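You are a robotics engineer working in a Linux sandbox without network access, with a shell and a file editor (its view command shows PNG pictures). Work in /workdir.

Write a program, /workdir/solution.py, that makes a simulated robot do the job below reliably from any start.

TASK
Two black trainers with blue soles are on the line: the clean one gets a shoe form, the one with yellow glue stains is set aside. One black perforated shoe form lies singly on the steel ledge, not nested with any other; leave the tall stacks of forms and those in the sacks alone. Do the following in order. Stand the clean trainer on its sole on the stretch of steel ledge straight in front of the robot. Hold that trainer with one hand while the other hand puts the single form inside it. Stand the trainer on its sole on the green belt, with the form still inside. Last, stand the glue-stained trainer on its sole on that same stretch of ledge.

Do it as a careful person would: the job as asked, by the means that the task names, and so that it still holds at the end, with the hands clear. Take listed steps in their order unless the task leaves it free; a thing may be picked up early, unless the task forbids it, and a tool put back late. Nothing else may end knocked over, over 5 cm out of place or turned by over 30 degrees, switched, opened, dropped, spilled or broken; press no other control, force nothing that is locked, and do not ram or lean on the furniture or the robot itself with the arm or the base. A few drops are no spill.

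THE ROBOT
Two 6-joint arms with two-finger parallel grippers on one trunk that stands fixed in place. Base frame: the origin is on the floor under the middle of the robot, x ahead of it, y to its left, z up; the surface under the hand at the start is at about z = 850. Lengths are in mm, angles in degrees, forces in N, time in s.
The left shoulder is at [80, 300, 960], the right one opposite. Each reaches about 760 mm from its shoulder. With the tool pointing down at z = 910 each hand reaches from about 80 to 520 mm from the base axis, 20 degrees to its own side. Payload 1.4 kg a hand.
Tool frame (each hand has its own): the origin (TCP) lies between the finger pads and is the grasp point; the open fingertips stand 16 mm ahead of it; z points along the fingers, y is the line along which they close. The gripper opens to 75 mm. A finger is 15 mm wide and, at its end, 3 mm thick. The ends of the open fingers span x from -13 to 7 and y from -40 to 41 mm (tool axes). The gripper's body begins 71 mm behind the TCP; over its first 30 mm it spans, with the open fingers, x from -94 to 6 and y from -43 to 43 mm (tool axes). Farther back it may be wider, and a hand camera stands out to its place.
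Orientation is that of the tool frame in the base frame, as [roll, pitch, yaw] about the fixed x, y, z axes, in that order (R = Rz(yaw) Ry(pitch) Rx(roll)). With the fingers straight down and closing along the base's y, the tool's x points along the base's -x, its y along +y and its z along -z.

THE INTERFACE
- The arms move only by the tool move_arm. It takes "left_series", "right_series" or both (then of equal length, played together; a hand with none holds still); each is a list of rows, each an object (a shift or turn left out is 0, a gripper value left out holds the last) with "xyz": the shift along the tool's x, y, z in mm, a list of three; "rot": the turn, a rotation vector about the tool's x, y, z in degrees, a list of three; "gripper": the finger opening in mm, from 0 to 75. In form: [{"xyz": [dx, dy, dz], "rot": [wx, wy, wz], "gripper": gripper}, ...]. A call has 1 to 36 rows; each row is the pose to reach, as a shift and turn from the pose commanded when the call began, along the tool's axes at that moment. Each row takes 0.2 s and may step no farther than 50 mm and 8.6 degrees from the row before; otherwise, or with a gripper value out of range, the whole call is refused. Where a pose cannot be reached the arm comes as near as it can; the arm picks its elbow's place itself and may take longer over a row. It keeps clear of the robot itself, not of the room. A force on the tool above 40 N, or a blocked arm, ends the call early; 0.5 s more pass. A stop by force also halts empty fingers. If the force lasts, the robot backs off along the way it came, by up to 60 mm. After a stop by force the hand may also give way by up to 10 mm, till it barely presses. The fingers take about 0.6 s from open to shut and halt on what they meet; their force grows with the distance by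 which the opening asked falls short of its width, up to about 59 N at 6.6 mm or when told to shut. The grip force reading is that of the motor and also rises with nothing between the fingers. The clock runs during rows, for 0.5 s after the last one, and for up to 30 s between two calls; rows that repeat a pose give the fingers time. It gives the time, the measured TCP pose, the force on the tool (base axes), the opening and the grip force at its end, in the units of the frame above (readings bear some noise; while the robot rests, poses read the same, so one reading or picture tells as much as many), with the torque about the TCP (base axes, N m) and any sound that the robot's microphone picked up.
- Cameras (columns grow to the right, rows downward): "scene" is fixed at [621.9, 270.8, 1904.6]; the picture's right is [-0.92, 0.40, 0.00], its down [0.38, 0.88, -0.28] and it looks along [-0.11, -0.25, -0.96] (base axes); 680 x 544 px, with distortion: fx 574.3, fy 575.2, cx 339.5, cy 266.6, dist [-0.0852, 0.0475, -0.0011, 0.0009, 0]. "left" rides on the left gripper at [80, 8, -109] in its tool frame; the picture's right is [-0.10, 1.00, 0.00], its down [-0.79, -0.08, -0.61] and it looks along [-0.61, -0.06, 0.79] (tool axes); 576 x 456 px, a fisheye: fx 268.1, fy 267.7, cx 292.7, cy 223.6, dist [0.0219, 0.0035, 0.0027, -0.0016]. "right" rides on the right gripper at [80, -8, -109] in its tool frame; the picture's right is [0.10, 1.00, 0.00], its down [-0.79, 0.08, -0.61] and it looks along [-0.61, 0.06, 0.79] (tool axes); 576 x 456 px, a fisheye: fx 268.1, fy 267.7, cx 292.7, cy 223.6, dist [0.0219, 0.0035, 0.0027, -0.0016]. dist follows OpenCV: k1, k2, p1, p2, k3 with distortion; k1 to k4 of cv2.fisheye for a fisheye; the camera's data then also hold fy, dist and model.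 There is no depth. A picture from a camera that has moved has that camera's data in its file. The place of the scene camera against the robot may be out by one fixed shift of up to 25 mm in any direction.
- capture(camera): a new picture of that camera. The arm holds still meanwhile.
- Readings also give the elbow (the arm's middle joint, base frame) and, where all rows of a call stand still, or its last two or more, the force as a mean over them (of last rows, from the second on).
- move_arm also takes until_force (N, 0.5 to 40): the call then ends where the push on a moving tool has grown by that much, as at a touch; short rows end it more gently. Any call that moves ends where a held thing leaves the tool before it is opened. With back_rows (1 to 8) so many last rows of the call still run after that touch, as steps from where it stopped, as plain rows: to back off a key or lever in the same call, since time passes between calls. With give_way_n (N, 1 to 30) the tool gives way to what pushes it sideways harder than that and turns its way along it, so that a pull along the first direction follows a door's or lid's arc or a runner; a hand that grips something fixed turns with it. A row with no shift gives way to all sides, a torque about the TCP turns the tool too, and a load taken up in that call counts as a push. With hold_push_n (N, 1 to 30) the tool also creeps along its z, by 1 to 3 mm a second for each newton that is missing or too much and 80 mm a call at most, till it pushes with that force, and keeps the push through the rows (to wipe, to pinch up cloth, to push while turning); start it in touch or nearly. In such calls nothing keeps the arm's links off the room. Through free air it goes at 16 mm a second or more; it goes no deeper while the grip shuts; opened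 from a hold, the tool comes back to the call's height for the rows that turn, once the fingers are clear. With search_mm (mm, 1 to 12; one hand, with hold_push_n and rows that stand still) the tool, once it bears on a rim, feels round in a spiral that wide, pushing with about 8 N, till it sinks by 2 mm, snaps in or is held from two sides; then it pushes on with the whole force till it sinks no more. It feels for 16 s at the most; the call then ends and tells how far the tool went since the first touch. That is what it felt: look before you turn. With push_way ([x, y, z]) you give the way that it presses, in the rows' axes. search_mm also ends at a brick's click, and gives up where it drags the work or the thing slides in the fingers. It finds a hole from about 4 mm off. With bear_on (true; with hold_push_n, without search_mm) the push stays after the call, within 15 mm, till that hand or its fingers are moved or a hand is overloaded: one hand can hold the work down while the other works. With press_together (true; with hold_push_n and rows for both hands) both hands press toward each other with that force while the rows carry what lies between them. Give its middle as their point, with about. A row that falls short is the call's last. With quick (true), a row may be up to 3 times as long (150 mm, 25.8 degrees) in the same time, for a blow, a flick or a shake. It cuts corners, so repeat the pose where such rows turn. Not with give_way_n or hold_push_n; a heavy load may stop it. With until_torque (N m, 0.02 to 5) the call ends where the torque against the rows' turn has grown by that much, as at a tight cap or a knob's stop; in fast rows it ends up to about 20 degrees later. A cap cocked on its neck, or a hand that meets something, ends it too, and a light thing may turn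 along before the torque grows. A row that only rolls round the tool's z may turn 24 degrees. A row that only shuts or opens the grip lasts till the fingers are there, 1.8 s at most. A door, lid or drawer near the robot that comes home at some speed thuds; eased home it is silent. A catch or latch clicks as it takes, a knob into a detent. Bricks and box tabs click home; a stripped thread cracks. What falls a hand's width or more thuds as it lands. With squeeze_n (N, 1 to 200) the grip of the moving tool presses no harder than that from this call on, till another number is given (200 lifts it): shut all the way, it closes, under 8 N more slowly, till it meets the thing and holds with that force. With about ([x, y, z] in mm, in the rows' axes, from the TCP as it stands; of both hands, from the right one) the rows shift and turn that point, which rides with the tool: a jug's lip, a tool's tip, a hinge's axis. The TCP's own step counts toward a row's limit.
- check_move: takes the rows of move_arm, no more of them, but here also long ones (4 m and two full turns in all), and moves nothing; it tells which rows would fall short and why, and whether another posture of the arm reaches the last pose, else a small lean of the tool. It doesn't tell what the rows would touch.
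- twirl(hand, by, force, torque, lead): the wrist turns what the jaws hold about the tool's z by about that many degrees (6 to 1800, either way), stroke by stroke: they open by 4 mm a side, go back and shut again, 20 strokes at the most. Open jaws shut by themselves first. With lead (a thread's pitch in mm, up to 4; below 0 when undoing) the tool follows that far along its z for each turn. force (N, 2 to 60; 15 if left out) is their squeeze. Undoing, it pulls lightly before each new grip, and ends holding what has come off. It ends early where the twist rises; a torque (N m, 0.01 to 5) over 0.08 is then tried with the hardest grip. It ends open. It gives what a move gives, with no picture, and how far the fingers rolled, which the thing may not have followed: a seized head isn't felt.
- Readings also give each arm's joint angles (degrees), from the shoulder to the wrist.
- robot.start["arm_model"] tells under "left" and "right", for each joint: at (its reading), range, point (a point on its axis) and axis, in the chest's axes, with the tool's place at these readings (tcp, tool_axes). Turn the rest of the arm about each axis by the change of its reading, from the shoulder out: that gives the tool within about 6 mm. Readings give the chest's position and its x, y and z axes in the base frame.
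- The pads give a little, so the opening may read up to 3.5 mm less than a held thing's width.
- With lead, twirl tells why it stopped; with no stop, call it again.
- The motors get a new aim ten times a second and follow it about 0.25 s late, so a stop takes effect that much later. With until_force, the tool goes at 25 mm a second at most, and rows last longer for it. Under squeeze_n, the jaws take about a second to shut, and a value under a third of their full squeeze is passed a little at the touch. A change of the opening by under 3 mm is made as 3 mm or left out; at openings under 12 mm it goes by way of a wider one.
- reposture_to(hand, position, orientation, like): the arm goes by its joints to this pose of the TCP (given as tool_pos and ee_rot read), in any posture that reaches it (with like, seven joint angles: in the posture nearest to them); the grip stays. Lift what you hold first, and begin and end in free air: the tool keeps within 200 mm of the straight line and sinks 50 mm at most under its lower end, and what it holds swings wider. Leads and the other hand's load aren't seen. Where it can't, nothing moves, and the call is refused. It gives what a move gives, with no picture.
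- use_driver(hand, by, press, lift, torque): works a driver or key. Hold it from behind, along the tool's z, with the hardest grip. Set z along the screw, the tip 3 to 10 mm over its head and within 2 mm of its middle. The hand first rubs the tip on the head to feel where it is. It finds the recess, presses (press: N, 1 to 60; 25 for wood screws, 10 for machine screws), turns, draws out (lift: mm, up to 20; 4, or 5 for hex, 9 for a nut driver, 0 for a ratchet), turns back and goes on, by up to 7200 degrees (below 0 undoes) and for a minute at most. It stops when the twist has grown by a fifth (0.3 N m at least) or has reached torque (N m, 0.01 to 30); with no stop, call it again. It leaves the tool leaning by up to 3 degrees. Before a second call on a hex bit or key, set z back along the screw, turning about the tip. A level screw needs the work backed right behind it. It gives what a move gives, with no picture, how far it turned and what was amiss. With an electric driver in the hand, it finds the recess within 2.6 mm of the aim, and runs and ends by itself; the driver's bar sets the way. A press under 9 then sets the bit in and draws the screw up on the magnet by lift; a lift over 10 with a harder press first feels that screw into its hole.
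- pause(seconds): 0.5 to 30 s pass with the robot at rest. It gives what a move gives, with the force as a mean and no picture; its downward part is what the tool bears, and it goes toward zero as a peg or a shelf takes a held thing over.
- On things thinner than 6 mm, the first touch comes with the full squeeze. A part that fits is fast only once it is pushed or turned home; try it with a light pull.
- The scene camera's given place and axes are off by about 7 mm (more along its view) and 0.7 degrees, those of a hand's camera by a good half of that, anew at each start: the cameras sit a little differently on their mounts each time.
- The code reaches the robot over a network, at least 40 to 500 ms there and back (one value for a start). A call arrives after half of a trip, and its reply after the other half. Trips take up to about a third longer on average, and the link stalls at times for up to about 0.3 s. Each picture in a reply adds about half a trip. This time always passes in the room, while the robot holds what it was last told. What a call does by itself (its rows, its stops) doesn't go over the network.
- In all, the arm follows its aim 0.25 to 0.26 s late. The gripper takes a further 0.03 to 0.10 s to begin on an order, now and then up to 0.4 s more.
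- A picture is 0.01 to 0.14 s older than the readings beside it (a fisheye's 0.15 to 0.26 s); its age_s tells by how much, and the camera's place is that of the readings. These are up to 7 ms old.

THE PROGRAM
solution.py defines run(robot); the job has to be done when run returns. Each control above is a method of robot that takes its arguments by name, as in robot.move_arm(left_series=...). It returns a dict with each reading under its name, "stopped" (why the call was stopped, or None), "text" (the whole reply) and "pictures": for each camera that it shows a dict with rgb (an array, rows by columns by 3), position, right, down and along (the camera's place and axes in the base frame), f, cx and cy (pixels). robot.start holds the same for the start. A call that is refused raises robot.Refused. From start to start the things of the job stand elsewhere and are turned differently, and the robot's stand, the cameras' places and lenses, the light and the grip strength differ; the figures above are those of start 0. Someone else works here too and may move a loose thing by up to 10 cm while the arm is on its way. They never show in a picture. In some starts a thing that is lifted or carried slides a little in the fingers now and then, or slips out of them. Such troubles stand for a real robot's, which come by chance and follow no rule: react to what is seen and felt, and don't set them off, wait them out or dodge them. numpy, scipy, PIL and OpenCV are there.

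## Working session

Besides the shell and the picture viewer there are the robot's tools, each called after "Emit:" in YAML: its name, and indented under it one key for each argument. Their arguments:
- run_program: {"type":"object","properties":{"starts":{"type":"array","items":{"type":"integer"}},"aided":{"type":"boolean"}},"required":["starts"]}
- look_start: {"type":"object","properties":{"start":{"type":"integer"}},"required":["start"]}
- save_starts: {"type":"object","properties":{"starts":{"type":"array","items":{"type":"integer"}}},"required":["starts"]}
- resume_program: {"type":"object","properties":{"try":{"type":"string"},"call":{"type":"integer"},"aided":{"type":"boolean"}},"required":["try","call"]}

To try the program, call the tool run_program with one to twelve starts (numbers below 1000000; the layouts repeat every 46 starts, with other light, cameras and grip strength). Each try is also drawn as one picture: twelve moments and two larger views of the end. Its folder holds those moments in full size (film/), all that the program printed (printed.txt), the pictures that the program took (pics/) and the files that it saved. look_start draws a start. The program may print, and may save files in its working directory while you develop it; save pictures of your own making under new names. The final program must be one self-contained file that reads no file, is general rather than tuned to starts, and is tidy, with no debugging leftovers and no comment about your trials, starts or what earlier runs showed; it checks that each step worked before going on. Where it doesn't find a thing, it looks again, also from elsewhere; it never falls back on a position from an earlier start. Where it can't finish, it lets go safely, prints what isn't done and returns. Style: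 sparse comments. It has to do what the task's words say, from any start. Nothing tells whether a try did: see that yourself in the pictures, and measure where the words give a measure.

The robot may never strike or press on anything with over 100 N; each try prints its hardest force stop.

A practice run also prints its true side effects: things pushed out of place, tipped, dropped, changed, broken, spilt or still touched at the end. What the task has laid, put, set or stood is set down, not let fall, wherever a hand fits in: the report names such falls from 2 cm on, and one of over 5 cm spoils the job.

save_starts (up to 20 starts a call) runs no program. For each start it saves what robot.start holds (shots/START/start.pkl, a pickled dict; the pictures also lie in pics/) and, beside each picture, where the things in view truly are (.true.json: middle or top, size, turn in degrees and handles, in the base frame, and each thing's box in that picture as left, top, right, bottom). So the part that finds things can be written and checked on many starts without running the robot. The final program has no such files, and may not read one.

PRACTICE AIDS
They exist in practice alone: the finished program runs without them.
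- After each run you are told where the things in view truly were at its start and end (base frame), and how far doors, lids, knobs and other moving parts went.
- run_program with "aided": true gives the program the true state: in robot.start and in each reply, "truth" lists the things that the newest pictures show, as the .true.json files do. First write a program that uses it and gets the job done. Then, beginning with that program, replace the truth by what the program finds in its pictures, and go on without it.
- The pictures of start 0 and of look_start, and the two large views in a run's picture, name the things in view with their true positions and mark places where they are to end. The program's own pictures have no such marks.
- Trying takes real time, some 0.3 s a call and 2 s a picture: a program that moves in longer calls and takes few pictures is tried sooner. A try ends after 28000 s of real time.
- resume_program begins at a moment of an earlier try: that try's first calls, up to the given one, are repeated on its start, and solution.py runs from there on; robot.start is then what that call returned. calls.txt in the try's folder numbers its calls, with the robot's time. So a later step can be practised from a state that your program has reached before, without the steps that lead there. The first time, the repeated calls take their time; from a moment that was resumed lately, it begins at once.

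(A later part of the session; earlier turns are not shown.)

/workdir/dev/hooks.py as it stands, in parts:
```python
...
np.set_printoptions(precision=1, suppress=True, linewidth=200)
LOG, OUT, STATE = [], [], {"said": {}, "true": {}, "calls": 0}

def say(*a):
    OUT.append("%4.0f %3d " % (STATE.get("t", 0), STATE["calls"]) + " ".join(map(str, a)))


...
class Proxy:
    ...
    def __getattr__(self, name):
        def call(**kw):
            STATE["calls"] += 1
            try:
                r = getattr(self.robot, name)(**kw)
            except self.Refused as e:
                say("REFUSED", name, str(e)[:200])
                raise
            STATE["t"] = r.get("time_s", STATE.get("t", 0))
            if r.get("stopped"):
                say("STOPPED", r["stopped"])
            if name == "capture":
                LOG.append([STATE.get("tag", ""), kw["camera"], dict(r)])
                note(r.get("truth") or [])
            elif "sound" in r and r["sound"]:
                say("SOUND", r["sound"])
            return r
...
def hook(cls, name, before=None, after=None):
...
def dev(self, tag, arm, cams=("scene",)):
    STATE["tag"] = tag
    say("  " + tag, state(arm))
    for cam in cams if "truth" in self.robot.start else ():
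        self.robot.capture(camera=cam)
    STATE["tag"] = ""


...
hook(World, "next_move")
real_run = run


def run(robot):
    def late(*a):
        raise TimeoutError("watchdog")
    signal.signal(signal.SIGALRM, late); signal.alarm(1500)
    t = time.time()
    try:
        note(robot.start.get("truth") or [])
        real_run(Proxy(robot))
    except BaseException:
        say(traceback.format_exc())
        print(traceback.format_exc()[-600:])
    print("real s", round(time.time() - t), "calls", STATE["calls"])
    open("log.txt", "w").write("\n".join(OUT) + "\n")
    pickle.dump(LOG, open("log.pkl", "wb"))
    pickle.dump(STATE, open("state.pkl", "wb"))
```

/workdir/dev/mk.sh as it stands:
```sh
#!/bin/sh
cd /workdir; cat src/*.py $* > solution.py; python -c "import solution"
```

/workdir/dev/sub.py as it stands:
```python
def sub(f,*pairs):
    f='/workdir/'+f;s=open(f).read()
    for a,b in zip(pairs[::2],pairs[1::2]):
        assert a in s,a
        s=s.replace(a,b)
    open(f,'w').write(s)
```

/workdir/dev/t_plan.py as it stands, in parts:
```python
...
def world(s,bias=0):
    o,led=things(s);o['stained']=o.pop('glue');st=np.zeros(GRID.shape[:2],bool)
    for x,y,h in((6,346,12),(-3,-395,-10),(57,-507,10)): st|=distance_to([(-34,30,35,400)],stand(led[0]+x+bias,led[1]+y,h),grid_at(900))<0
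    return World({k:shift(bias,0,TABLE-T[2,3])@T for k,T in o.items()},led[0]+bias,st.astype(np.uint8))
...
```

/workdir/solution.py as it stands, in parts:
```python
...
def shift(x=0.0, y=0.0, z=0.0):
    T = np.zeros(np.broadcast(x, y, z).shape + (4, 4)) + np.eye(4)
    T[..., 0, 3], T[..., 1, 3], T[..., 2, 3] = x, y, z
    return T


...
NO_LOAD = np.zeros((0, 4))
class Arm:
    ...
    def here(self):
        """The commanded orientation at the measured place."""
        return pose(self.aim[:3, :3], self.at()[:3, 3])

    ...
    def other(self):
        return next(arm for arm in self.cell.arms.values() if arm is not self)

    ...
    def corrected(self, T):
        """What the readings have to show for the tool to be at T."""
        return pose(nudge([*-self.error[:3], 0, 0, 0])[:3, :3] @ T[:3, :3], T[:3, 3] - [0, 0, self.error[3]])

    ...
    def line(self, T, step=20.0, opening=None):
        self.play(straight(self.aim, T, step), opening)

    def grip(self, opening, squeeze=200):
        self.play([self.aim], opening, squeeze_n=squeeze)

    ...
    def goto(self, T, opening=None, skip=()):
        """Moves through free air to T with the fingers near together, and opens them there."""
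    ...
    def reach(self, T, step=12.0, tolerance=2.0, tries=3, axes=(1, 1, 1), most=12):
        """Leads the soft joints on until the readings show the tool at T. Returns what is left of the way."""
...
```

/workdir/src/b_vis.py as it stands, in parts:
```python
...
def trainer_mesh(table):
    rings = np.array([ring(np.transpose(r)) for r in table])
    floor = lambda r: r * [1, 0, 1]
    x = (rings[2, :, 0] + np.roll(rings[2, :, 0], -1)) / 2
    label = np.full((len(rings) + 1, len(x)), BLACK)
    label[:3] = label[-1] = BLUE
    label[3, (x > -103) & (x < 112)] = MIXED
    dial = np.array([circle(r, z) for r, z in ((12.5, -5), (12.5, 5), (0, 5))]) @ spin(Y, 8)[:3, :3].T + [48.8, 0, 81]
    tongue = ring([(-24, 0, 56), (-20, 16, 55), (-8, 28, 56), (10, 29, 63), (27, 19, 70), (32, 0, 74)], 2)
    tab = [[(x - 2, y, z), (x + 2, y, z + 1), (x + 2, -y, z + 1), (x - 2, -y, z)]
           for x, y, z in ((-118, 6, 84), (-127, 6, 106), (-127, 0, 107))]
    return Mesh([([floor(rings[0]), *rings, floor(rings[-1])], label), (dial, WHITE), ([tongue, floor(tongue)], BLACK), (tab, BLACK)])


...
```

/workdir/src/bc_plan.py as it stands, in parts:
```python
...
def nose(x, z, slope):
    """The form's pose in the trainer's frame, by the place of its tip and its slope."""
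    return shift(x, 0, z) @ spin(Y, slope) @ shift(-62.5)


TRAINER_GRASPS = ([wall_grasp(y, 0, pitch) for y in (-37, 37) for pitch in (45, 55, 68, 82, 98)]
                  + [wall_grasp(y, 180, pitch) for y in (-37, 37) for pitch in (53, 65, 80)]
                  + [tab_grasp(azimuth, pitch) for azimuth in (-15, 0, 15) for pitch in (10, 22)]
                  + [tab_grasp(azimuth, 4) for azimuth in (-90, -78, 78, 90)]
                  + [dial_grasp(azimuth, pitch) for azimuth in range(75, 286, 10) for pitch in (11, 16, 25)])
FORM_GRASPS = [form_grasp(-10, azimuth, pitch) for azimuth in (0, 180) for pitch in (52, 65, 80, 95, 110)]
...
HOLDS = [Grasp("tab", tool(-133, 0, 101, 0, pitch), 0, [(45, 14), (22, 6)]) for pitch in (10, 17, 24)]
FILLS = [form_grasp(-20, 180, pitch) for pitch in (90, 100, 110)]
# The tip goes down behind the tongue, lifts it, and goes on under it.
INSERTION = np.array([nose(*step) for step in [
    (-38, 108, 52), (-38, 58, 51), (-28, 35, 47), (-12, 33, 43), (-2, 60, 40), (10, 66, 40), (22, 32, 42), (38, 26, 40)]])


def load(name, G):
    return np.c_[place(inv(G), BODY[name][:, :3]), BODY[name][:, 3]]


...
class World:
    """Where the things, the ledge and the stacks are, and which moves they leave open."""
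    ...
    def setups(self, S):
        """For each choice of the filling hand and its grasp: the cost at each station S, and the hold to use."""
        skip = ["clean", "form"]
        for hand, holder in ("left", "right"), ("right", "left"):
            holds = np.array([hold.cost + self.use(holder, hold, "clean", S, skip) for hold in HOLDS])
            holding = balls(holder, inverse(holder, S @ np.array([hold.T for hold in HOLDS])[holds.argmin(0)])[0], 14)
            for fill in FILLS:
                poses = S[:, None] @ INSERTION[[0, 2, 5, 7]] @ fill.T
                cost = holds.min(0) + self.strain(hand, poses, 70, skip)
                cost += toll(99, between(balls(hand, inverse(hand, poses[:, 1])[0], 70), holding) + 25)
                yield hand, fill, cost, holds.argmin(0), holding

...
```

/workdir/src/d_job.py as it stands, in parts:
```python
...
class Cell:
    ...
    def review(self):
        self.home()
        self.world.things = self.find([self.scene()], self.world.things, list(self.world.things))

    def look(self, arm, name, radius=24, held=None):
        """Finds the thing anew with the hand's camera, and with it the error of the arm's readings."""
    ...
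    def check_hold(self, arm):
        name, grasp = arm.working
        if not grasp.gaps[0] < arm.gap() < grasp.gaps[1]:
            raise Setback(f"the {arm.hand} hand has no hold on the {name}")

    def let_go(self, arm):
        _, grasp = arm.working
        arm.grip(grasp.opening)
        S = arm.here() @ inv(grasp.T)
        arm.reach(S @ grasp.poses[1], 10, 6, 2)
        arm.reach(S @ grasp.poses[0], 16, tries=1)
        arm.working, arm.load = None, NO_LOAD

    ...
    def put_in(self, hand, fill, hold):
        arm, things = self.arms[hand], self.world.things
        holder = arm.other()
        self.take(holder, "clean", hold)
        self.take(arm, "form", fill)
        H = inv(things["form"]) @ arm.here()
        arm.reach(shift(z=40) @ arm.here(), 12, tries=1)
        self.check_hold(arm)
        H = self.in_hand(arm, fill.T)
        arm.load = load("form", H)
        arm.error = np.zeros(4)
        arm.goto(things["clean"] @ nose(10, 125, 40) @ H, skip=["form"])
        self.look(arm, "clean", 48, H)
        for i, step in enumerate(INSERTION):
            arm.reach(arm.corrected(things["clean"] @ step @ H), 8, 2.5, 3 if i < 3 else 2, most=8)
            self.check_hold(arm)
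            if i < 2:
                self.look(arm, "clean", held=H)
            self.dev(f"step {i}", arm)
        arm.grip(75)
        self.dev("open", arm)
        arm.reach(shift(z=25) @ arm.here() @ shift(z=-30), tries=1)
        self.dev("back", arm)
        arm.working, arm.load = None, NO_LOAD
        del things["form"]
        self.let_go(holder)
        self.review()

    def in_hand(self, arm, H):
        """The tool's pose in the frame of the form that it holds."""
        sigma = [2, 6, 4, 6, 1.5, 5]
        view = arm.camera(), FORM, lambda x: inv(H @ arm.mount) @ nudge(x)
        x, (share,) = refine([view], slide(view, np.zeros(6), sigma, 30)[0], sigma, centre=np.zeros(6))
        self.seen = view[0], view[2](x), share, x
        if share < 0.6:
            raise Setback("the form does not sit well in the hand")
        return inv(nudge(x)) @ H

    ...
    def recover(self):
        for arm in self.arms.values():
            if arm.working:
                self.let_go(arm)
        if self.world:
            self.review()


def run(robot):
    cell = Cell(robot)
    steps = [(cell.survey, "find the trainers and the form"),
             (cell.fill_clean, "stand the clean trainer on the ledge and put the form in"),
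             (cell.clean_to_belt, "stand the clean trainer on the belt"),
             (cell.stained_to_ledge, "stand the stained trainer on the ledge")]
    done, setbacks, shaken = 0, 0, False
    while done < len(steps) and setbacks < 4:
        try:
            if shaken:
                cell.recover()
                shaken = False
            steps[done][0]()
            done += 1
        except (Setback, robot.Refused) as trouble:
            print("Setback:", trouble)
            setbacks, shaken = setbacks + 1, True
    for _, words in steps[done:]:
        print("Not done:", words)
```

```bash
cd /workdir; python - <<'E'
exec(open('dev/sub.py').read())
sub('src/bc_plan.py','''# The tip goes down behind the tongue, lifts it, and goes on under it.
INSERTION = np.array([nose(*step) for step in [
    (-38, 108, 52), (-38, 58, 51), (-28, 35, 47), (-12, 33, 43), (-2, 60, 40), (10, 66, 40), (22, 32, 42), (38, 26, 40)]])
''','''# The form's tip goes down behind the tongue, lifts it, and goes on under it.
ABOVE = nose(10, 125, 40)
DOWN = np.array([nose(-40, 108, 52), nose(-40, 58, 50), nose(-34, 27, 47), nose(-28, 30, 46)])
LIFT = np.array([nose(-20, 33, 44), nose(-20, 48, 38), nose(-17, 63, 33), nose(-10, 76, 31)])
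UNDER = np.array([nose(-1, 70, 32), nose(7, 58, 34), nose(24, 38, 39), nose(36, 28, 41)])
''','INSERTION[[0, 2, 5, 7]]','np.array([DOWN[0], DOWN[2], LIFT[3], UNDER[3]])')
sub('src/b_vis.py','[(-24, 0, 56), (-20, 16, 55), (-8, 28, 56),','[(-28, 0, 55), (-24, 16, 55), (-10, 28, 56),')
s=open('src/d_job.py').read()
a=s.index("        arm.goto(things[\"clean\"] @ nose(10, 125, 40)");b=s.index("    def in_hand")
s=s[:a]+'''        arm.goto(things["clean"] @ ABOVE @ H, skip=["form"])
        self.insert(arm, H)

    def insert(self, arm, H):
        things, holder = self.world.things, arm.other()
        target = lambda step: arm.corrected(things["clean"] @ step @ H)
        arm.grip(0)
        self.look(arm, "clean", 48, H)
        for i, step in enumerate(DOWN):
            arm.reach(target(step), 8, 2, 3, most=8)
            self.check_hold(arm)
            self.look(arm, "clean", held=H)
        lead = arm.lead(0)
        for i, step in enumerate(LIFT):
            arm.line(shift(*lead) @ target(step), 6)
            self.dev(f"lift {i}", arm)
        for i, step in enumerate(UNDER):
            arm.reach(target(step), 8, tries=1, most=5)
            self.dev(f"under {i}", arm)
        arm.grip(75)
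        self.dev("open", arm)
        arm.reach(shift(z=25) @ arm.here() @ shift(z=-30), tries=1)
        self.dev("back", arm)
        arm.working, arm.load = None, NO_LOAD
        del things["form"]
        self.let_go(holder)
        self.review()

'''+s[b:]
a=s.index("def run(robot)")
s=s[:a].rstrip()+'''

    def work(self):
        steps = [(self.survey, "find the trainers and the form"),
                 (self.fill_clean, "stand the clean trainer on the ledge and put the form in"),
                 (self.clean_to_belt, "stand the clean trainer on the belt"),
                 (self.stained_to_ledge, "stand the stained trainer on the ledge")]
        done, setbacks, shaken = 0 if not self.world else 1 if "form" in self.world.things else 2, 0, False
        while done < len(steps) and setbacks < 4:
            try:
                if shaken:
                    self.recover()
                    shaken = False
                steps[done][0]()
                done += 1
            except (Setback, self.robot.Refused) as trouble:
                print("Setback:", trouble)
                setbacks, shaken = setbacks + 1, True
        for _, words in steps[done:]:
            print("Not done:", words)


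def run(robot):
    Cell(robot).work()
'''
open('src/d_job.py','w').write(s)
sub('dev/hooks.py','''            try:
                r = getattr(self.robot, name)(**kw)
''','''            t0 = time.time()
            try:
                r = getattr(self.robot, name)(**kw)
                TIMES[name] = TIMES.get(name, 0) + time.time() - t0
''','LOG, OUT, STATE = [], [],','TIMES, SNAPS = {}, {}\nLOG, OUT, STATE = [], [],',
'''real_run = run
''','''

def plain(x):
    if isinstance(x, Grasp):
        return "grasp", next(i for i, g in enumerate(ALL_GRASPS) if g is x)
    if isinstance(x, Arm):
        return "arm", x.hand
    if isinstance(x, (tuple, list)):
        return "seq", [plain(v) for v in x]
    return "raw", x


def rich(cell, x):
    kind, v = x
    return ALL_GRASPS[v] if kind == "grasp" else cell.arms[v] if kind == "arm" else tuple(rich(cell, u) for u in v) if kind == "seq" else v


ALL_GRASPS = [g for group in (TRAINER_GRASPS, FORM_GRASPS, HOLDS, FILLS) for g in group]


def snapshot(method):
    def take(cell, *args):
        if not cell.world:
            return
        keep = lambda o, *drop: {k: plain(v) for k, v in vars(o).items() if k not in drop}
        SNAPS[STATE["calls"]] = pickle.dumps(dict(
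            method=method, args=plain(args), state=STATE, world=vars(cell.world),
            cell=keep(cell, "robot", "reading", "arms", "world", "seen"),
            reading={k: v for k, v in cell.reading.items() if k not in ("pictures", "truth")},
            arms={h: keep(a, "cell") for h, a in cell.arms.items()}))
        say("SNAP", method)
    return take


def restore(robot, blob):
    s = pickle.loads(blob)
    start, robot.start = robot.start, s["reading"]
    cell = Cell(robot)
    robot.start = {**start, **({"truth": []} if AIDED else {})}
    STATE.update(s["state"])
    cell.world = World.__new__(World)
    vars(cell.world).update(s["world"])
    vars(cell).update({k: rich(cell, v) for k, v in s["cell"].items()})
    for h, a in cell.arms.items():
        vars(a).update({k: rich(cell, v) for k, v in s["arms"][h].items()})
    return cell, s["method"], rich(cell, s["args"])


for m in "insert", "put_in", "move":
    hook(Cell, m, before=snapshot(m))
STOP_AFTER, AIDED = None, True


class Enough(BaseException):
    pass


def stop_after(name):
    def stop(*a, **kw):
        raise Enough
    hook(Cell, name, after=stop)


real_run = run
''','signal.alarm(1500)','signal.alarm(3000)','''    except BaseException:
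''','''    except Enough:
        pass
    except BaseException:
''','''"calls", STATE["calls"])
''','''"calls", STATE["calls"], {k: round(v) for k, v in TIMES.items()})
    pickle.dump(SNAPS, open("snaps.pkl", "wb"))
''')
E
cat > dev/res.py <<'E'
"""python dev/res.py RUN CALL [extra.py]: builds solution.py that resumes at that snapshot"""
import sys,pickle,base64,zlib,subprocess
run,call=sys.argv[1],int(sys.argv[2])
blob=base64.b64encode(zlib.compress(pickle.load(open(f'/workdir/runs/{run}/snaps.pkl','rb'))[call])).decode()
open('/workdir/dev/_res.py','w').write(f'''
import base64, zlib
def real_run(robot):
    cell, method, args = restore(robot, zlib.decompress(base64.b64decode("{blob}")))
    try:
        getattr(cell, method)(*args)
    except Setback as e:
        print("Setback", e)
        cell.recover()
    cell.work()
''')
subprocess.run(['/workdir/dev/mk.sh','dev/hooks.py','dev/_res.py',*sys.argv[3:]])
E
echo 'stop_after("insert")' > dev/s_ins.py
cat > dev/lg <<'E'
#!/bin/sh
# dev/lg RUN [from-pattern]
sed -n "/${2:-.}/,\$p" /workdir/runs/$1/log.txt | cut -c1-230 | sed 's/\. / /g; s/\.\]/]/g; s/  */ /g; s/\[ /[/g'
E
chmod +x dev/lg; dev/mk.sh dev/hooks.py dev/s_ins.py; cat dev/t_plan.py; timeout 550 python dev/t_plan.py "range(0,23)" > /tmp/p1.txt & cd /workdir; timeout 550 python dev/t_plan.py "range(23,46)" > /tmp/p2.txt; wait; cut -c1-260 /tmp/p1.txt /tmp/p2.txt
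```

```text
exec(open('/workdir/dev/t_far.py').read().split("if __name__")[0])
import time
def world(s,bias=0):
    o,led=things(s);o['stained']=o.pop('glue');st=np.zeros(GRID.shape[:2],bool)
    for x,y,h in((6,346,12),(-3,-395,-10),(57,-507,10)): st|=distance_to([(-34,30,35,400)],stand(led[0]+x+bias,led[1]+y,h),grid_at(900))<0
    return World({k:shift(bias,0,TABLE-T[2,3])@T for k,T in o.items()},led[0]+bias,st.astype(np.uint8))
def desc(g):
    z=g.T[:3,2];return f'{g.kind}{np.degrees(np.arctan2(z[1],z[0])):.0f}/{np.degrees(np.arcsin(-z[2])):.0f}'
def fmt(T): return '%.0f,%.0f,%.0f'%(*T[:2,3],heading(T))
if __name__=='__main__':
  for s in eval(sys.argv[1]):
    if s not in STARTS: continue
    w=world(s);line=f'{s:2d}';t=time.time();rng=np.random.default_rng(s)
    def do(name,m):
        global line
        hand,g,goal=m;line+=f' {name[0].upper()}{hand[0]}:{desc(g)}>{fmt(goal)}'+(f'[{w.total:.0f}]' if w.total>5 else '');w.things[name]=shift(*rng.normal(size=2)*5)@goal@spin(Z,rng.normal()*3)
    try:
        for i in range(8):
            name,m=w.staging()
            if not name: line+=f' FILL {m[0][0]} {desc(m[1])} {desc(m[2])} [{w.info[0]:.1f}]';break
            do(name,m)
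        else: line+=' LOOP'
        del w.things['form']
        for i in range(4):
            if w.on_belt('clean',w.things['clean'])>5: break
            do('clean',w.to_belt())
        for i in range(4):
            if w.on_ledge('stained',w.things['stained'])>0: break
            do('stained',w.to_ledge())
    except Setback as e: line+=' FAIL '+str(e)
    print(line,'%.0fs'%(time.time()-t),flush=True)
 0 Fl:form0/65>490,205,-105 Cl:dial175/16>550,55,-165 Cl:wall180/53>370,85,90 FILL l form180/90 tab0/24 [1.8] Cr:wall0/45>450,145,30 Cl:wall0/45>730,235,15 Sr:dial95/11>570,-155,-120 Sr:wall180/53>430,-5,-105 6s
 1 Fr:form0/80>490,-225,90 Cr:tab0/22>650,15,0 Cl:wall0/45>370,-105,-90 FILL r form-0/80 tab0/24 [1.9] Cl:wall0/45>710,75,-30 Sr:wall0/45>430,-15,75 5s
 2 Fr:form0/80>490,-225,90 Cl:dial115/11>550,105,-150[7] Cl:wall180/53>450,45,-150 Cr:wall180/53>370,-105,-90 FILL r form-0/80 tab0/24 [2.0] Cl:wall0/45>710,105,-30 Sr:dial-155/25>590,-255,135 Sr:wall180/53>430,-15,-105 6s
 3 Fr:form0/65>490,-225,90 Cl:dial-135/16>550,-75,150 Cr:wall180/53>370,-135,-90 FILL r form-0/80 tab0/24 [1.5] Cl:wall0/45>710,75,-30 Sr:dial-175/16>590,-285,150 Sr:wall180/53>430,-15,-105 6s
 4 Fl:form180/80>490,205,-105 Cl:dial-75/16>650,115,30[6] Cr:tab0/22>590,85,30 Cr:wall0/45>370,85,90 FILL l form180/90 tab0/24 [1.2] Cr:wall0/45>450,145,30 Cl:wall0/45>730,235,15 Sl:tab0/10>590,-65,-60 Sl:wall0/45>430,-5,-75 6s
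 5 Fr:form180/65>450,-315,-165 Cr:dial-175/16>550,-75,-150 Cr:wall180/53>370,-135,-90 FILL r form180/90 tab0/24 [1.5] Cl:wall0/45>710,105,-30 Sr:dial145/25>570,-165,-120 Sr:wall180/53>430,-15,-105 5s
 6 Fr:form180/80>450,-315,-165 Cl:dial-125/25>570,105,135 Cl:wall180/53>470,15,165 Cr:wall180/53>370,-105,-90 FILL r form180/90 tab0/24 [3.0] Cl:wall0/45>710,75,-30 Sl:tab0/10>650,-255,-45 Sr:wall0/45>430,-15,75 7s
 7 Fr:form0/80>490,-305,90 Cr:tab78/4>630,25,-30[6] Cl:wall0/45>370,-185,-90 FILL r form180/90 tab0/24 [1.4] Cl:wall0/45>450,-185,-30[5] Cl:tab0/22>730,-35,0 Sr:dial-115/16>590,-305,120 Sr:wall180/53>430,-35,-105 6s
 8 Fr:form-0/85>490,-225,90 Cr:tab0/22>650,135,30 Cl:wall0/45>370,-105,-90 FILL r form-0/80 tab0/24 [1.6] Cl:wall0/45>710,105,-30 Sr:dial-85/25>650,-195,60 Sr:wall0/45>430,-15,75 6s
 9 Fl:form180/52>490,-45,105 Fr:form-0/70>490,-225,90 Cr:dial-145/16>550,-75,165 Cr:wall180/53>370,-105,-90 FILL r form-0/80 tab0/24 [1.8] Cl:wall0/45>690,45,-45 Sr:dial-175/16>590,-285,150 Sr:wall180/53>430,-15,-105 7s
10 Fr:form0/65>490,-225,90 Cr:dial165/25>550,-45,-165 Cr:wall180/53>370,-105,-90 FILL r form-0/80 tab0/24 [2.0] Cl:wall0/45>710,75,-30 Sr:tab0/22>710,-225,-15 Sr:wall0/45>430,-15,75 6s
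11 Fr:form180/52>450,-315,-165 Cl:dial-115/11>570,105,135[7] Cl:wall180/53>470,15,165 Cr:wall180/53>370,-135,-90 FILL r form180/90 tab0/24 [1.4] Cl:wall0/45>710,105,-30 Sr:tab-15/22>690,-135,45 Sr:wall0/45>430,-15,75 6s
12 Fl:form180/65>490,205,-105 Cl:dial75/16>670,145,-60 Cl:wall0/45>590,-5,-15 Cr:wall0/45>370,85,90 FILL l form180/90 tab0/24 [1.3] Cr:tab-15/22>670,175,75 Sr:dial135/16>570,-185,-150 Sr:wall180/53>430,-5,-105 6s
13 Fl:form180/70>490,205,-105 Cl:dial-165/25>550,25,165[6] Cl:dial175/25>550,55,180 Cl:wall180/53>370,85,90 FILL l form180/90 tab0/24 [1.3] Cr:wall0/45>450,145,30 Cl:wall0/45>730,235,15 Sr:dial-175/25>570,-155,150 Sr:wall180/53>430,-5,-105 8s
14 Fl:form180/52>490,405,-90 Cl:dial135/16>590,285,-135 Cl:wall180/53>370,285,90 FILL l form180/90 tab0/24 [3.3] Cr:wall0/45>430,225,45 Cl:wall0/45>730,375,30 Sl:dial-85/11>650,105,30[6] Sl:wall0/45>430,165,-60 6s
15 Fl:form180/80>490,305,-90 Cl:tab90/4>630,125,-60[8] Cl:wall0/55>550,35,-15 Cr:wall0/45>370,185,90 FILL l form-0/80 tab0/24 [3.1] Cr:wall0/45>450,185,30 Cl:wall0/45>730,275,15 FAIL found no way to move the stained 7s
16 Fl:form180/80>490,205,-105 Cl:dial165/16>550,85,-165 Cl:wall180/53>370,85,90 FILL l form180/90 tab0/24 [2.1] Cr:wall0/45>450,145,30 Cl:wall0/45>730,235,15 Sr:dial135/16>570,-155,-135 Sr:wall180/53>430,-5,-105 7s
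17 Cl:tab-15/22>690,205,30 Cl:wall0/45>370,-35,-90 FILL r form-0/80 tab0/24 [2.3] Cl:wall0/45>730,205,-30 Sr:dial-105/16>570,-155,135 Sr:wall180/53>430,-5,-105 5s
18 Cl:dial-155/16>570,145,135 Cl:wall180/53>470,175,105 Cl:wall180/53>490,175,90 FILL l form180/90 tab0/24 [2.6] Cr:tab-15/10>690,175,75 Sr:dial135/16>570,-155,-135 Sr:wall180/53>430,-5,-105 6s
19 Fl:form0/65>490,125,-105 Cr:dial135/16>630,95,-75[8] Cr:dial105/16>650,95,-60 Cl:wall0/45>490,-25,0 Cr:wall0/45>370,35,90 FILL l form180/90 tab0/24 [1.5] Cr:wall0/45>470,65,15 Cl:wall0/45>730,185,-15 Sr:wall0/45>430,5,75 7s
20 Fr:form0/65>490,-225,90 Cl:wall0/45>370,-105,-90 FILL r form-0/80 tab0/24 [2.0] Cl:wall0/45>450,-165,-30 Cr:wall0/45>730,-315,0 Sr:tab0/22>690,-135,15 Sr:wall0/45>430,-15,75 5s
22 Fr:form0/65>490,-125,105 Cl:dial-155/16>570,205,165 Cl:wall180/53>470,25,180 Cr:wall180/53>370,-35,-90 FILL r form-0/80 tab0/24 [2.3] Cl:wall0/45>730,235,-15 Sr:dial105/16>570,-155,-120 Sr:wall180/53>430,-5,-105 7s
23 Fl:form180/52>450,215,165 Cl:wall0/45>590,65,15 Cr:wall0/45>370,35,90 FILL l form180/90 tab0/24 [1.6] Cr:wall0/45>470,65,15 Cl:wall0/45>730,185,-15 Sr:dial145/25>570,-145,-120 Sr:wall180/53>430,5,-105 6s
24 Fr:form180/80>450,-315,-165 Cl:dial-175/16>550,-105,150 Cr:wall180/53>370,-135,-90 FILL r form180/90 tab0/24 [2.1] Cl:wall0/45>690,45,-45 Cr:dial85/16>690,45,-90 Sr:dial165/16>590,-225,-150 Sr:wall180/53>430,-15,-105 6s
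25 Fr:form0/80>540,-305,75 Cl:tab78/4>620,-35,-60[6] Cl:wall0/45>420,-155,-90 FILL r form-0/80 tab0/24 [2.1] Cl:wall0/45>480,-5,-60[13] Cl:tab15/22>780,55,-15 Sr:tab0/22>720,-215,0 Sr:wall0/45>480,-35,75 4s
26 Fl:form180/52>490,-45,105 Fr:form-0/70>490,-225,90 Cr:dial165/16>550,-45,-165 Cr:wall180/53>370,-105,-90 FILL r form-0/80 tab0/24 [1.7] Cl:wall0/45>710,105,-30 Sr:dial105/16>590,-255,-120 Sr:wall180/53>430,-15,-105 7s
27 Fl:form180/80>490,205,-105 Cl:dial95/16>650,145,-60 Cl:wall0/45>570,55,0 Cr:wall0/45>370,85,90 FILL l form180/90 tab0/24 [1.4] Cr:wall0/45>450,145,30 Cl:wall0/45>730,235,15 Sr:wall0/45>430,-5,75 6s
28 Fl:form0/65>440,-85,-45 Fr:form-0/85>540,-235,75 Cl:tab78/4>680,125,-45[6] Cl:wall0/45>420,-85,-90 FILL r form180/90 tab0/24 [2.1] Cl:wall0/45>480,5,-90[13] Cr:dial145/16>720,95,-105 Sr:tab0/22>700,-145,15 Sr:wall0/45>480,5,75 6s
29 Fl:form0/80>490,205,-105 Cl:dial-95/16>630,-35,75 Cr:wall0/45>370,85,90 FILL l form180/90 tab0/24 [1.4] Cr:wall0/45>450,145,30 Cl:wall0/45>730,235,15 Sr:dial105/16>570,-155,-120 Sr:wall180/53>430,-5,-105 7s
30 Fl:form180/65>450,215,165 Cr:tab0/10>630,35,30 Cr:wall0/45>370,35,90 FILL l form180/90 tab0/24 [1.7] Cr:tab0/22>670,95,75 Sr:dial115/16>570,-175,-120 Sr:wall180/53>430,5,-105 6s
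31 Fr:form180/80>450,-315,-165 Cl:dial-175/16>550,-75,165 Cr:wall180/53>370,-135,-90 FILL r form180/90 tab0/24 [1.8] Cl:wall0/45>710,105,-30 Sr:dial155/16>590,-195,-135 Sr:wall180/53>430,-15,-105 6s
32 Fl:form180/80>490,305,-90 Cl:tab0/22>610,65,15 Cr:wall0/45>370,185,90 FILL l form-0/80 tab0/24 [2.3] Cr:wall0/45>450,185,30 Cl:wall0/45>730,275,15 Sr:dial-165/11>550,95,165[6] Sl:wall180/53>430,65,105 7s
33 Fl:form180/52>420,-115,105 Fr:form-0/85>540,-235,75 Cr:tab0/10>660,155,30 Cl:wall0/45>420,-85,-90 FILL r form180/90 tab0/24 [3.0] Cl:wall0/45>480,5,-90[13] Cr:dial155/16>740,65,-120 Sr:dial105/25>600,-235,-150 Sr:wall180/53>480,5,-105 7s
34 Fl:form-0/85>490,305,-90 Cl:tab0/22>590,65,0 Cr:wall0/45>370,155,90 FILL l form-0/80 tab0/24 [2.3] Cr:wall0/45>450,155,30 Cl:wall0/45>730,275,15 Sl:tab0/10>650,5,-30 Sl:wall0/45>430,65,-75 5s
35 Fr:form0/80>490,-305,90 Cl:tab0/22>630,-5,0 Cl:wall0/45>370,-185,-90 FILL r form-0/80 tab0/24 [1.7] Cl:wall0/45>430,-5,-60[13] Cr:dial145/25>650,25,-90 Sr:dial-115/16>590,-305,120 Sr:wall180/53>430,-35,-105 6s
36 Fl:form0/65>490,125,-105 Cl:dial-175/25>550,-55,180[5] Cr:wall180/53>470,-25,165 Cl:wall180/53>370,35,90 FILL l form-0/80 tab0/24 [2.0] Cr:wall0/45>470,65,15 Cr:tab0/22>770,125,30 Sr:dial175/25>570,-145,-150 Sr:wall180/53>430,5,-105 7s
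37 Fl:form180/85>490,305,-90 Cl:dial-175/25>570,155,180 Cl:wall180/53>370,185,90 FILL l form180/90 tab0/24 [1.7] Cr:wall0/45>450,185,30 Cl:wall0/45>730,305,15 Sr:tab78/4>630,5,-60[6] Sl:wall0/45>430,65,-75 6s
38 Fr:form180/65>450,-315,-165 Cl:dial-115/25>570,105,120 Cl:wall180/53>470,15,165 Cr:wall180/53>370,-135,-90 FILL r form180/90 tab0/24 [1.4] Cl:wall0/45>710,75,-30 Sr:dial-135/25>590,-255,135 Sr:wall180/53>430,-15,-105 7s
39 Fr:form0/65>490,-225,90 Cl:dial-75/11>630,15,60[6] Cr:wall0/45>590,15,15 Cl:wall0/45>370,-105,-90 FILL r form-0/80 tab0/24 [1.8] Cl:wall0/45>710,105,-30 Sr:dial-175/16>590,-225,165 Sr:wall180/53>430,-15,-105 7s
40 Fl:form180/65>370,-105,105 Fr:form-0/85>490,-225,90 Cl:dial-175/16>550,-45,180 Cr:wall180/53>370,-105,-90 FILL r form-0/80 tab0/24 [1.5] Cl:wall0/45>450,-165,-30 Cr:wall0/45>730,-315,0 Sr:tab0/22>690,-135,15 Sr:wall0/45>430,-15,75 8s
41 Fl:form180/52>490,-15,105 Cl:dial-165/25>550,135,165 Cl:wall180/53>430,-75,135 Cr:wall180/53>370,-195,-90 FILL r form-0/70 tab0/24 [2.9] Cl:wall0/45>710,75,-30 Sr:wall0/45>430,-15,75 6s
42 Fr:form0/80>370,-195,90 Fr:form-0/70>490,-225,90 Cl:dial175/16>550,-45,180 Cr:wall180/53>370,-105,-90 FILL r form-0/80 tab0/24 [1.6] Cl:wall0/45>710,75,-30 Sr:wall0/45>430,-15,75 6s
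43 Fl:form180/52>490,-45,105 Cl:tab15/10>670,105,-15 Cl:wall0/45>370,-135,-90 FILL r form-0/70 tab0/24 [3.2] Cl:wall0/45>710,75,-30 Sr:tab0/22>710,-225,0 Sr:wall0/45>430,-15,75 6s
44 Fl:form180/85>490,305,-90 Cl:dial165/16>570,185,-150 Cl:wall180/53>370,185,90 FILL l form180/90 tab0/24 [1.4] Cr:wall0/45>450,185,30 Cl:wall0/45>730,335,-15 Sl:tab15/22>670,65,-45 Sl:wall0/45>430,65,-75 6s
45 Fl:form180/85>490,305,-90 Cl:dial165/25>590,215,-135 Cl:wall180/53>370,185,90 FILL l form-0/80 tab0/24 [2.0] Cr:wall0/45>450,185,30 Cl:wall0/45>730,275,15 Sl:tab0/22>610,-55,-15 Sl:wall0/45>430,65,-75 6s
```

Emit:
run_program:
  starts: [20,23,30,17]
  aided: true

```text
start 20: the program ran to its end; ended at 279 s after 189 calls; force stops 0; side effects: none; picture: runs/020_start20/film.png
truly, at the start (base frame, mm): trainer middle [688.0, 127.0, 903.0], turned -72.0 degrees; steel ledge top [430.0, -50.0, 850.0], turned -90.0 degrees; shoe form middle [464.0, -101.0, 869.0], turned 0.0 degrees; green belt top [840.0, 100.0, 848.0], turned -90.0 degrees; glue-stained trainer middle [742.0, -117.0, 903.0], turned -75.0 degrees; shoe form middle [436.0, 296.0, 884.0], turned -78.0 degrees; shoe form middle [436.0, 296.0, 892.0], turned -78.0 degrees; shoe form middle [436.0, 296.0, 877.0], turned -78.0 degrees; shoe form middle [436.0, 296.0, 899.0], turned -78.0 degrees; shoe form middle [436.0, 296.0, 869.0], turned -78.0 degrees; shoe form middle [436.0, 296.0, 906.0], turned -78.0 degrees; shoe form middle [436.0, 296.0, 914.0], turned -78.0 degrees; shoe form middle [436.0, 296.0, 921.0], turned -78.0 degrees; shoe form middle [436.0, 296.0, 929.0], turned -78.0 degrees; shoe form middle [436.0, 296.0, 936.0], turned -78.0 degrees; shoe form middle [436.0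, 296.0, 944.0], turned -78.0 degrees
truly, at the end (base frame, mm): trainer middle [389.0, -111.0, 905.0], turned 179.0 degrees; steel ledge top [430.0, -50.0, 850.0], turned -90.0 degrees; shoe form middle [389.0, -87.0, 891.0], turned 174.0 degrees; green belt top [840.0, 100.0, 848.0], turned -90.0 degrees; glue-stained trainer middle [742.0, -117.0, 903.0], turned -75.0 degrees; shoe form middle [435.0, 296.0, 1040.0], turned -77.0 degrees; shoe form middle [435.0, 296.0, 1047.0], turned -77.0 degrees; shoe form middle [435.0, 296.0, 1033.0], turned -77.0 degrees; shoe form middle [435.0, 296.0, 1055.0], turned -77.0 degrees; shoe form middle [435.0, 296.0, 1025.0], turned -77.0 degrees; shoe form middle [435.0, 296.0, 1062.0], turned -77.0 degrees; shoe form middle [435.0, 296.0, 1018.0], turned -77.0 degrees; shoe form middle [435.0, 296.0, 1070.0], turned -77.0 degrees; shoe form middle [435.0, 296.0, 1010.0], turned -77.0 degrees; shoe form middle [435.0, 296.0, 1077.0], turned -77.0 degrees; shoe form middle [435.0, 296.0, 1003.0], turned -77.0 degrees
truly, parts that move: shoe tongue turns from -62 (shut) to 60 (open) degrees: -19.7 at the start, -19.8 to 60 on the way, -13.3 at the end; lacing dial turns from 0 (shut) to 180 (open) degrees: 0 at the start, 0 to 0 on the way, 0 at the end
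Setback: the form is not where it was
real s 467 calls 189 {'move_arm': 348, 'reposture_to': 2, 'pause': 47, 'capture': 45}

start 23: the program ran to its end; ended at 253 s after 195 calls; force stops 0; side effects: none; picture: runs/020_start23/film.png
truly, at the start (base frame, mm): trainer middle [663.0, 142.0, 904.0], turned -74.0 degrees; steel ledge top [430.0, 0.0, 850.0], turned -90.0 degrees; shoe form middle [472.0, -63.0, 869.0], turned 26.0 degrees; green belt top [840.0, 150.0, 848.0], turned -90.0 degrees; glue-stained trainer middle [649.0, -132.0, 903.0], turned 150.0 degrees; shoe form middle [427.0, -395.0, 877.0], turned -100.0 degrees; shoe form middle [427.0, -395.0, 869.0], turned -100.0 degrees; shoe form middle [427.0, -395.0, 884.0], turned -100.0 degrees; shoe form middle [427.0, -395.0, 892.0], turned -100.0 degrees; shoe form middle [427.0, -395.0, 899.0], turned -100.0 degrees; shoe form middle [427.0, -395.0, 906.0], turned -100.0 degrees; shoe form middle [427.0, -395.0, 914.0], turned -100.0 degrees; shoe form middle [427.0, -395.0, 921.0], turned -100.0 degrees; shoe form middle [436.0, 346.0, 884.0], turned -78.0 degrees; shoe form middle [436.0, 346.0, 892.0], turned -78.0 degrees; shoe form middle [436.0, 346.0, 877.0], turned -78.0 degrees
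truly, at the end (base frame, mm): trainer middle [382.0, -64.0, 905.0], turned -179.0 degrees; steel ledge top [430.0, 0.0, 850.0], turned -90.0 degrees; shoe form middle [380.0, -33.0, 891.0], turned -176.0 degrees; green belt top [840.0, 150.0, 848.0], turned -90.0 degrees; glue-stained trainer middle [649.0, -132.0, 903.0], turned 150.0 degrees; shoe form middle [435.0, 346.0, 1047.0], turned -77.0 degrees; shoe form middle [435.0, 346.0, 1040.0], turned -77.0 degrees; shoe form middle [435.0, 346.0, 1055.0], turned -77.0 degrees; shoe form middle [435.0, 346.0, 1033.0], turned -77.0 degrees; shoe form middle [435.0, 346.0, 1062.0], turned -77.0 degrees; shoe form middle [435.0, 346.0, 1025.0], turned -77.0 degrees; shoe form middle [435.0, 346.0, 1070.0], turned -77.0 degrees; shoe form middle [435.0, 346.0, 1018.0], turned -77.0 degrees; shoe form middle [435.0, 346.0, 1077.0], turned -77.0 degrees; shoe form middle [435.0, 346.0, 1010.0], turned -77.0 degrees; shoe form middle [435.0, 346.0, 1084.0], turned -77.0 degrees
truly, parts that move: shoe tongue turns from -62 (shut) to 60 (open) degrees: -21.4 at the start, -21.4 to 43 on the way, -13.2 at the end; lacing dial turns from 0 (shut) to 180 (open) degrees: 0 at the start, 0 to 0 on the way, 0 at the end; lacing dial turns from 0 (shut) to 180 (open) degrees: 0 at the start, 0 to 0 on the way, 0 at the end; shoe tongue turns from -62 (shut) to 60 (open) degrees: -19.5 at the start, -19.5 to -19.5 on the way, -19.5 at the end; lacing dial turns from 0 (shut) to 180 (open) degrees: 0 at the start, 0 to 0 on the way, 0 at the end; shoe tongue turns from -62 (shut) to 60 (open) degrees: -21.4 at the start, -21.4 to -21.4 on the way, -21.4 at the end; shoe tongue turns from -62 (shut) to 60 (open) degrees: 50 at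 the start, -13 to 60 on the way, -13 at the end; lacing dial turns from 0 (shut) to 180 (open) degrees: 0 at the start, 0 to 0 on the way, 0 at the end
Setback: the form is not where it was
real s 414 calls 195 {'move_arm': 312, 'reposture_to': 2, 'pause': 38, 'capture': 34}

start 30: the program ran to its end; ended at 306 s after 220 calls; force stops 0; side effects: none; picture: runs/020_start30/film.png
truly, at the start (base frame, mm): trainer middle [790.0, 117.0, 903.0], turned -57.0 degrees; steel ledge top [430.0, 0.0, 850.0], turned -90.0 degrees; shoe form middle [480.0, 151.0, 869.0], turned 146.0 degrees; glue-stained trainer middle [787.0, -152.0, 903.0], turned 162.0 degrees; shoe form middle [427.0, -395.0, 877.0], turned -100.0 degrees; shoe form middle [427.0, -395.0, 869.0], turned -100.0 degrees; shoe form middle [427.0, -395.0, 884.0], turned -100.0 degrees; shoe form middle [427.0, -395.0, 892.0], turned -100.0 degrees; shoe form middle [427.0, -395.0, 899.0], turned -100.0 degrees; shoe form middle [427.0, -395.0, 906.0], turned -100.0 degrees; shoe form middle [427.0, -395.0, 914.0], turned -100.0 degrees; shoe form middle [436.0, 346.0, 884.0], turned -78.0 degrees; shoe form middle [436.0, 346.0, 892.0], turned -78.0 degrees; shoe form middle [436.0, 346.0, 877.0], turned -78.0 degrees; shoe form middle [427.0, -395.0, 921.0], turned -100.0 degrees; shoe form middle [436.0, 346.0, 899.0], turned -78.0 degrees
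truly, at the end (base frame, mm): trainer middle [401.0, -68.0, 905.0], turned -179.0 degrees; steel ledge top [430.0, 0.0, 850.0], turned -90.0 degrees; shoe form middle [399.0, -35.0, 891.0], turned -177.0 degrees; green belt top [840.0, 150.0, 848.0], turned -90.0 degrees; glue-stained trainer middle [787.0, -152.0, 903.0], turned 162.0 degrees; shoe form middle [435.0, 346.0, 1040.0], turned -77.0 degrees; shoe form middle [435.0, 346.0, 1033.0], turned -77.0 degrees; shoe form middle [435.0, 346.0, 1047.0], turned -77.0 degrees; shoe form middle [435.0, 346.0, 1025.0], turned -77.0 degrees; shoe form middle [435.0, 346.0, 1055.0], turned -77.0 degrees; shoe form middle [435.0, 346.0, 1018.0], turned -77.0 degrees; shoe form middle [435.0, 346.0, 1062.0], turned -77.0 degrees; shoe form middle [435.0, 346.0, 1010.0], turned -77.0 degrees; shoe form middle [435.0, 346.0, 1070.0], turned -77.0 degrees; shoe form middle [435.0, 346.0, 1003.0], turned -77.0 degrees; shoe form middle [435.0, 346.0, 1077.0], turned -77.0 degrees
truly, parts that move: shoe tongue turns from -62 (shut) to 60 (open) degrees: -19.7 at the start, -19.7 to 48.8 on the way, -13.1 at the end; lacing dial turns from 0 (shut) to 180 (open) degrees: 0 at the start, 0 to 0 on the way, 0 at the end
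Setback: the form is not where it was
real s 551 calls 220 {'move_arm': 427, 'reposture_to': 2, 'pause': 50, 'capture': 41}

start 17: the program ran to its end; ended at 107 s after 40 calls; force stops 0; side effects: none; picture: runs/020_start17/film.png
truly, at the start (base frame, mm): trainer middle [744.0, 167.0, 903.0], turned -61.0 degrees; steel ledge top [430.0, 50.0, 850.0], turned -90.0 degrees; shoe form middle [505.0, -12.0, 869.0], turned 1.0 degrees; glue-stained trainer middle [755.0, -152.0, 903.0], turned 12.0 degrees; shoe form middle [436.0, 396.0, 884.0], turned -78.0 degrees; shoe form middle [436.0, 396.0, 892.0], turned -78.0 degrees; shoe form middle [436.0, 396.0, 877.0], turned -78.0 degrees; shoe form middle [436.0, 396.0, 899.0], turned -78.0 degrees; shoe form middle [436.0, 396.0, 869.0], turned -78.0 degrees; shoe form middle [436.0, 396.0, 906.0], turned -78.0 degrees; shoe form middle [436.0, 396.0, 914.0], turned -78.0 degrees; shoe form middle [436.0, 396.0, 921.0], turned -78.0 degrees; shoe form middle [436.0, 396.0, 929.0], turned -78.0 degrees; shoe form middle [436.0, 396.0, 936.0], turned -78.0 degrees; shoe form middle [427.0, -345.0, 884.0], turned -100.0 degrees; shoe form middle [427.0, -345.0, 892.0], turned -100.0 degrees
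truly, at the end (base frame, mm): trainer middle [744.0, 167.0, 903.0], turned -61.0 degrees; steel ledge top [430.0, 50.0, 850.0], turned -90.0 degrees; shoe form middle [460.0, 54.0, 869.0], turned 2.0 degrees; glue-stained trainer middle [755.0, -152.0, 903.0], turned 12.0 degrees; shoe form middle [435.0, 396.0, 1033.0], turned -77.0 degrees; shoe form middle [435.0, 396.0, 1040.0], turned -77.0 degrees; shoe form middle [435.0, 396.0, 1025.0], turned -77.0 degrees; shoe form middle [435.0, 396.0, 1047.0], turned -77.0 degrees; shoe form middle [435.0, 396.0, 1018.0], turned -77.0 degrees; shoe form middle [435.0, 396.0, 1055.0], turned -77.0 degrees; shoe form middle [435.0, 396.0, 1010.0], turned -77.0 degrees; shoe form middle [435.0, 396.0, 1062.0], turned -77.0 degrees; shoe form middle [435.0, 396.0, 1003.0], turned -77.0 degrees; shoe form middle [435.0, 396.0, 1070.0], turned -77.0 degrees; shoe form middle [435.0, 396.0, 995.0], turned -77.0 degrees; shoe form middle [435.0, 396.0, 1077.0], turned -77.0 degrees
Setback: the form is not where it was
Setback: the form is not where it was
Setback: the form is not where it was
Setback: the form is not where it was
Not done: stand the clean trainer on the ledge and put the form in
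Not done: stand the clean trainer on the belt
Not done: stand the stained trainer on the ledge
real s 143 calls 40 {'move_arm': 98, 'reposture_to': 2, 'pause': 11, 'capture': 13}
```

```bash
cd /workdir; dev/lg 020_start20 FILL; echo; dev/lg 020_start17
```

```text
 165 107 FILL right form-0/80 tab0/24
 178 111 look#20 clean 0.63 [1.5 -1.3 0.7 1.3 -4.9 -1.9 0.2] tcp [-175.1 5.3 115.7] lead [1 -0 0]
 182 115 look#21 clean 0.64 [0.8 -2.2 1.1 0.3 -1.3 -1.7 -0.1] tcp [-152.9 2.2 106.1] lead [-3 -1 -4]
 187 120 look#22 clean 0.64 [-0.7 -3.1 1 -0.7 0.4 -0.1 0.1] tcp [-131.2 1.9 101.7] lead [-0 -2 -4]
 190 122 taken l lead [-0 -2 -3] F [-4 2 1] gap 13.9
 197 126 TRUE clean 389 -110 905 h-91 t0 z850 | form in 117 120 19 h91 t0 z850
 197 126 look#23 form 1.00 [-0.5 -2.8 1.4 6.2 -7.2 -0 -1.1] tcp [-22.4 -6.4 81.4] lead [1 0 -3]
 201 130 look#24 form 0.96 [0.1 -3.2 1.3 5.6 1.3 0.4 0.1] tcp [-22.8 1.9 36.2] lead [-0 -1 -7]
 204 133 look#25 form 0.83 [0.7 -3.4 1.1 5.4 0.5 1.8 0.1] tcp [-24.1 -1.1 20.1] lead [-2 -1 -13]
 207 135 taken r lead [-1 -1 -13] F [-6 -1 3] gap 65.3
 210 138 TRUE form in 117 118 40 h91 t2 z869
 210 138 look#26 form 0.96 [0.8 1.4 -0.1 1 -0.1 -3.6] tcp [-24.3 0.3 19.7] lead [2 -1 7]
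 222 140 SNAP insert
 225 143 TRUE form in -24 5 182 h-89 t42 z973
 225 143 look#27 clean 0.79 [1.2 -4.1 2.4 3.7 -2 -0.9 -1.6] tcp [-43.2 2.6 196.4] lead [-2 2 3]
 228 146 TRUE form in -60 -1 171 h-93 t52 z960
 228 146 look#28 clean 0.91 [1.8 -4.4 2.3 7.6 -0.4 -0.9 0 ] tcp [-77.2 0.3 192.2] lead [-2 3 4]
 234 151 TRUE form in -65 -3 118 h-92 t51 z907
 234 151 look#29 clean 0.81 [2.6 -4.4 2.2 6 1.5 4.6 -0 ] tcp [-76.6 -1.8 136.7] lead [1 -1 -6]
 240 156 TRUE clean 390 -110 905 h-91 t0 z850 | form in -66 -1 102 h-92 t36 z899
 240 156 look#30 clean 0.68 [3.1 -4.1 1.9 5.8 -1.2 2.3 0.2] tcp [-78.2 1.3 115 ] lead [2 -3 -19]
 244 161 TRUE form in -63 -1 99 h-91 t35 z897
 244 161 look#31 clean 0.77 [2.7 -3.7 1.8 6.6 -0.6 -7 0.1] tcp [-81.7 1.6 112.8] lead [-2 -4 -14]
 246 162 lift 0 r lead [-5 -14 -6] F [-1 1 0] gap 65.0
 248 164 lift 1 r lead [-4 -11 -6] F [-3 -2 -3] gap 65.0
 248 165 TRUE clean 389 -110 905 h-91 t0 z850 | form in -66 -1 109 h-90 t31 z909 | c.ngue -6.7
 250 166 lift 2 r lead [-2 -7 -5] F [-9 -7 -4] gap 65.0
 250 167 TRUE clean 389 -111 905 h-91 t0 z850 | form in -63 -2 118 h-90 t25 z924 | c.ngue 15.1
 252 168 lift 3 r lead [-1 -3 -3] F [-6 -3 -3] gap 65.0
 252 169 TRUE form in -55 -4 128 h-90 t23 z935 | c.ngue 34.7
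 253 170 under 0 r lead [0 -3 5] F [9 7 2] gap 65.0
 253 171 TRUE form in -46 -4 112 h-90 t22 z921 | c.ngue 32.2
 255 172 under 1 r lead [1 -3 5] F [7 5 3] gap 65.0
 255 173 TRUE form in -35 -3 110 h-91 t24 z917 | c.ngue 40.4
 257 174 under 2 r lead [-0 -3 3] F [2 2 1] gap 65.0
 257 175 TRUE form in -13 -0 95 h-91 t29 z898 | c.ngue 55.2
 259 176 under 3 r lead [-0 -10 1] F [6 4 0] gap 65.0
 259 177 TRUE form in -5 -1 88 h-90 t32 z888 | c.ngue 60
 260 178 open r lead [-1 -3 1] F [3 1 0] gap 74.9
 260 179 TRUE form in -24 -0 41 h-96 t0 z872 | c.ngue -13
 262 180 back r lead [3 -2 5] F [-0 -0 -1] gap 74.9
 262 181 letgo l lead [-0 -1 -4] F [-1 0 2] gap 13.9
 278 189 world clean 396,-112,-91 | stained 753,-119,14

 0 0 TRUE clean 744 167 903 h29 t0 z848 | form 505 -12 869 h91 t0 z850 | stained 755 -152 903 h102 t0 z848
 29 15 survey ledge 441.0 -315.0 355.0 [430.0, 50.0] [100 89 83 100 99 92 100 94 89] [np.float64(0.97), np.float64(0.97)]
 29 15 world form 511,-15,91 | clean 751,166,29 | stained 762,-155,102
 29 15 SNAP move
 29 15 MOVE form right form0/52 401,165,60 2.9
 43 19 TRUE form 460 54 869 h92 t0 z850
 43 19 SETBACK the form is not where it was
 43 19 look#3 form 0.38 [-2.4 -2.7 -1.3 -13.2 -32.7 18 0.4] tcp [-40.4 -32.2 62.3] lead [-1 2 -4]
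 43 19 taken r lead [-1 2 -4] F [-6 -2 -2] gap 75.0
 52 22 world form 465,51,92 | clean 751,166,29 | stained 762,-155,102
 52 22 SNAP move
 52 22 MOVE form right form0/52 401,165,60 2.8
 64 26 SETBACK the form is not where it was
 64 26 look#5 form 0.59 [1.7 0.1 1 0.4 -11.9 -3.1 -0.9] tcp [-19.3 -12.9 73.9] lead [-1 2 -2]
 64 26 taken r lead [-1 2 -2] F [-1 -1 0] gap 75.0
 72 29 world form 465,51,92 | clean 751,166,29 | stained 762,-155,102
 72 29 SNAP move
 72 29 MOVE form right form0/52 401,165,60 2.8
 85 33 SETBACK the form is not where it was
 85 33 look#7 form 0.50 [3 -1.9 -1.9 4.5 -11.6 3.2 1.1] tcp [-26.3 -9.4 78.3] lead [1 3 -3]
 85 33 taken r lead [1 3 -3] F [-2 -2 1] gap 75.0
 93 36 world form 465,51,92 | clean 751,166,29 | stained 762,-155,102
 93 36 SNAP move
 93 36 MOVE form right form0/52 401,165,60 2.8
 106 40 SETBACK the form is not where it was
 106 40 look#9 form 0.56 [3.1 -2.4 -1.9 4.1 -10.8 3.1 1.1] tcp [-27.2 -10.3 78.2] lead [-1 4 -3]
 106 40 taken r lead [-1 4 -3] F [-3 -2 0] gap 75.0
```

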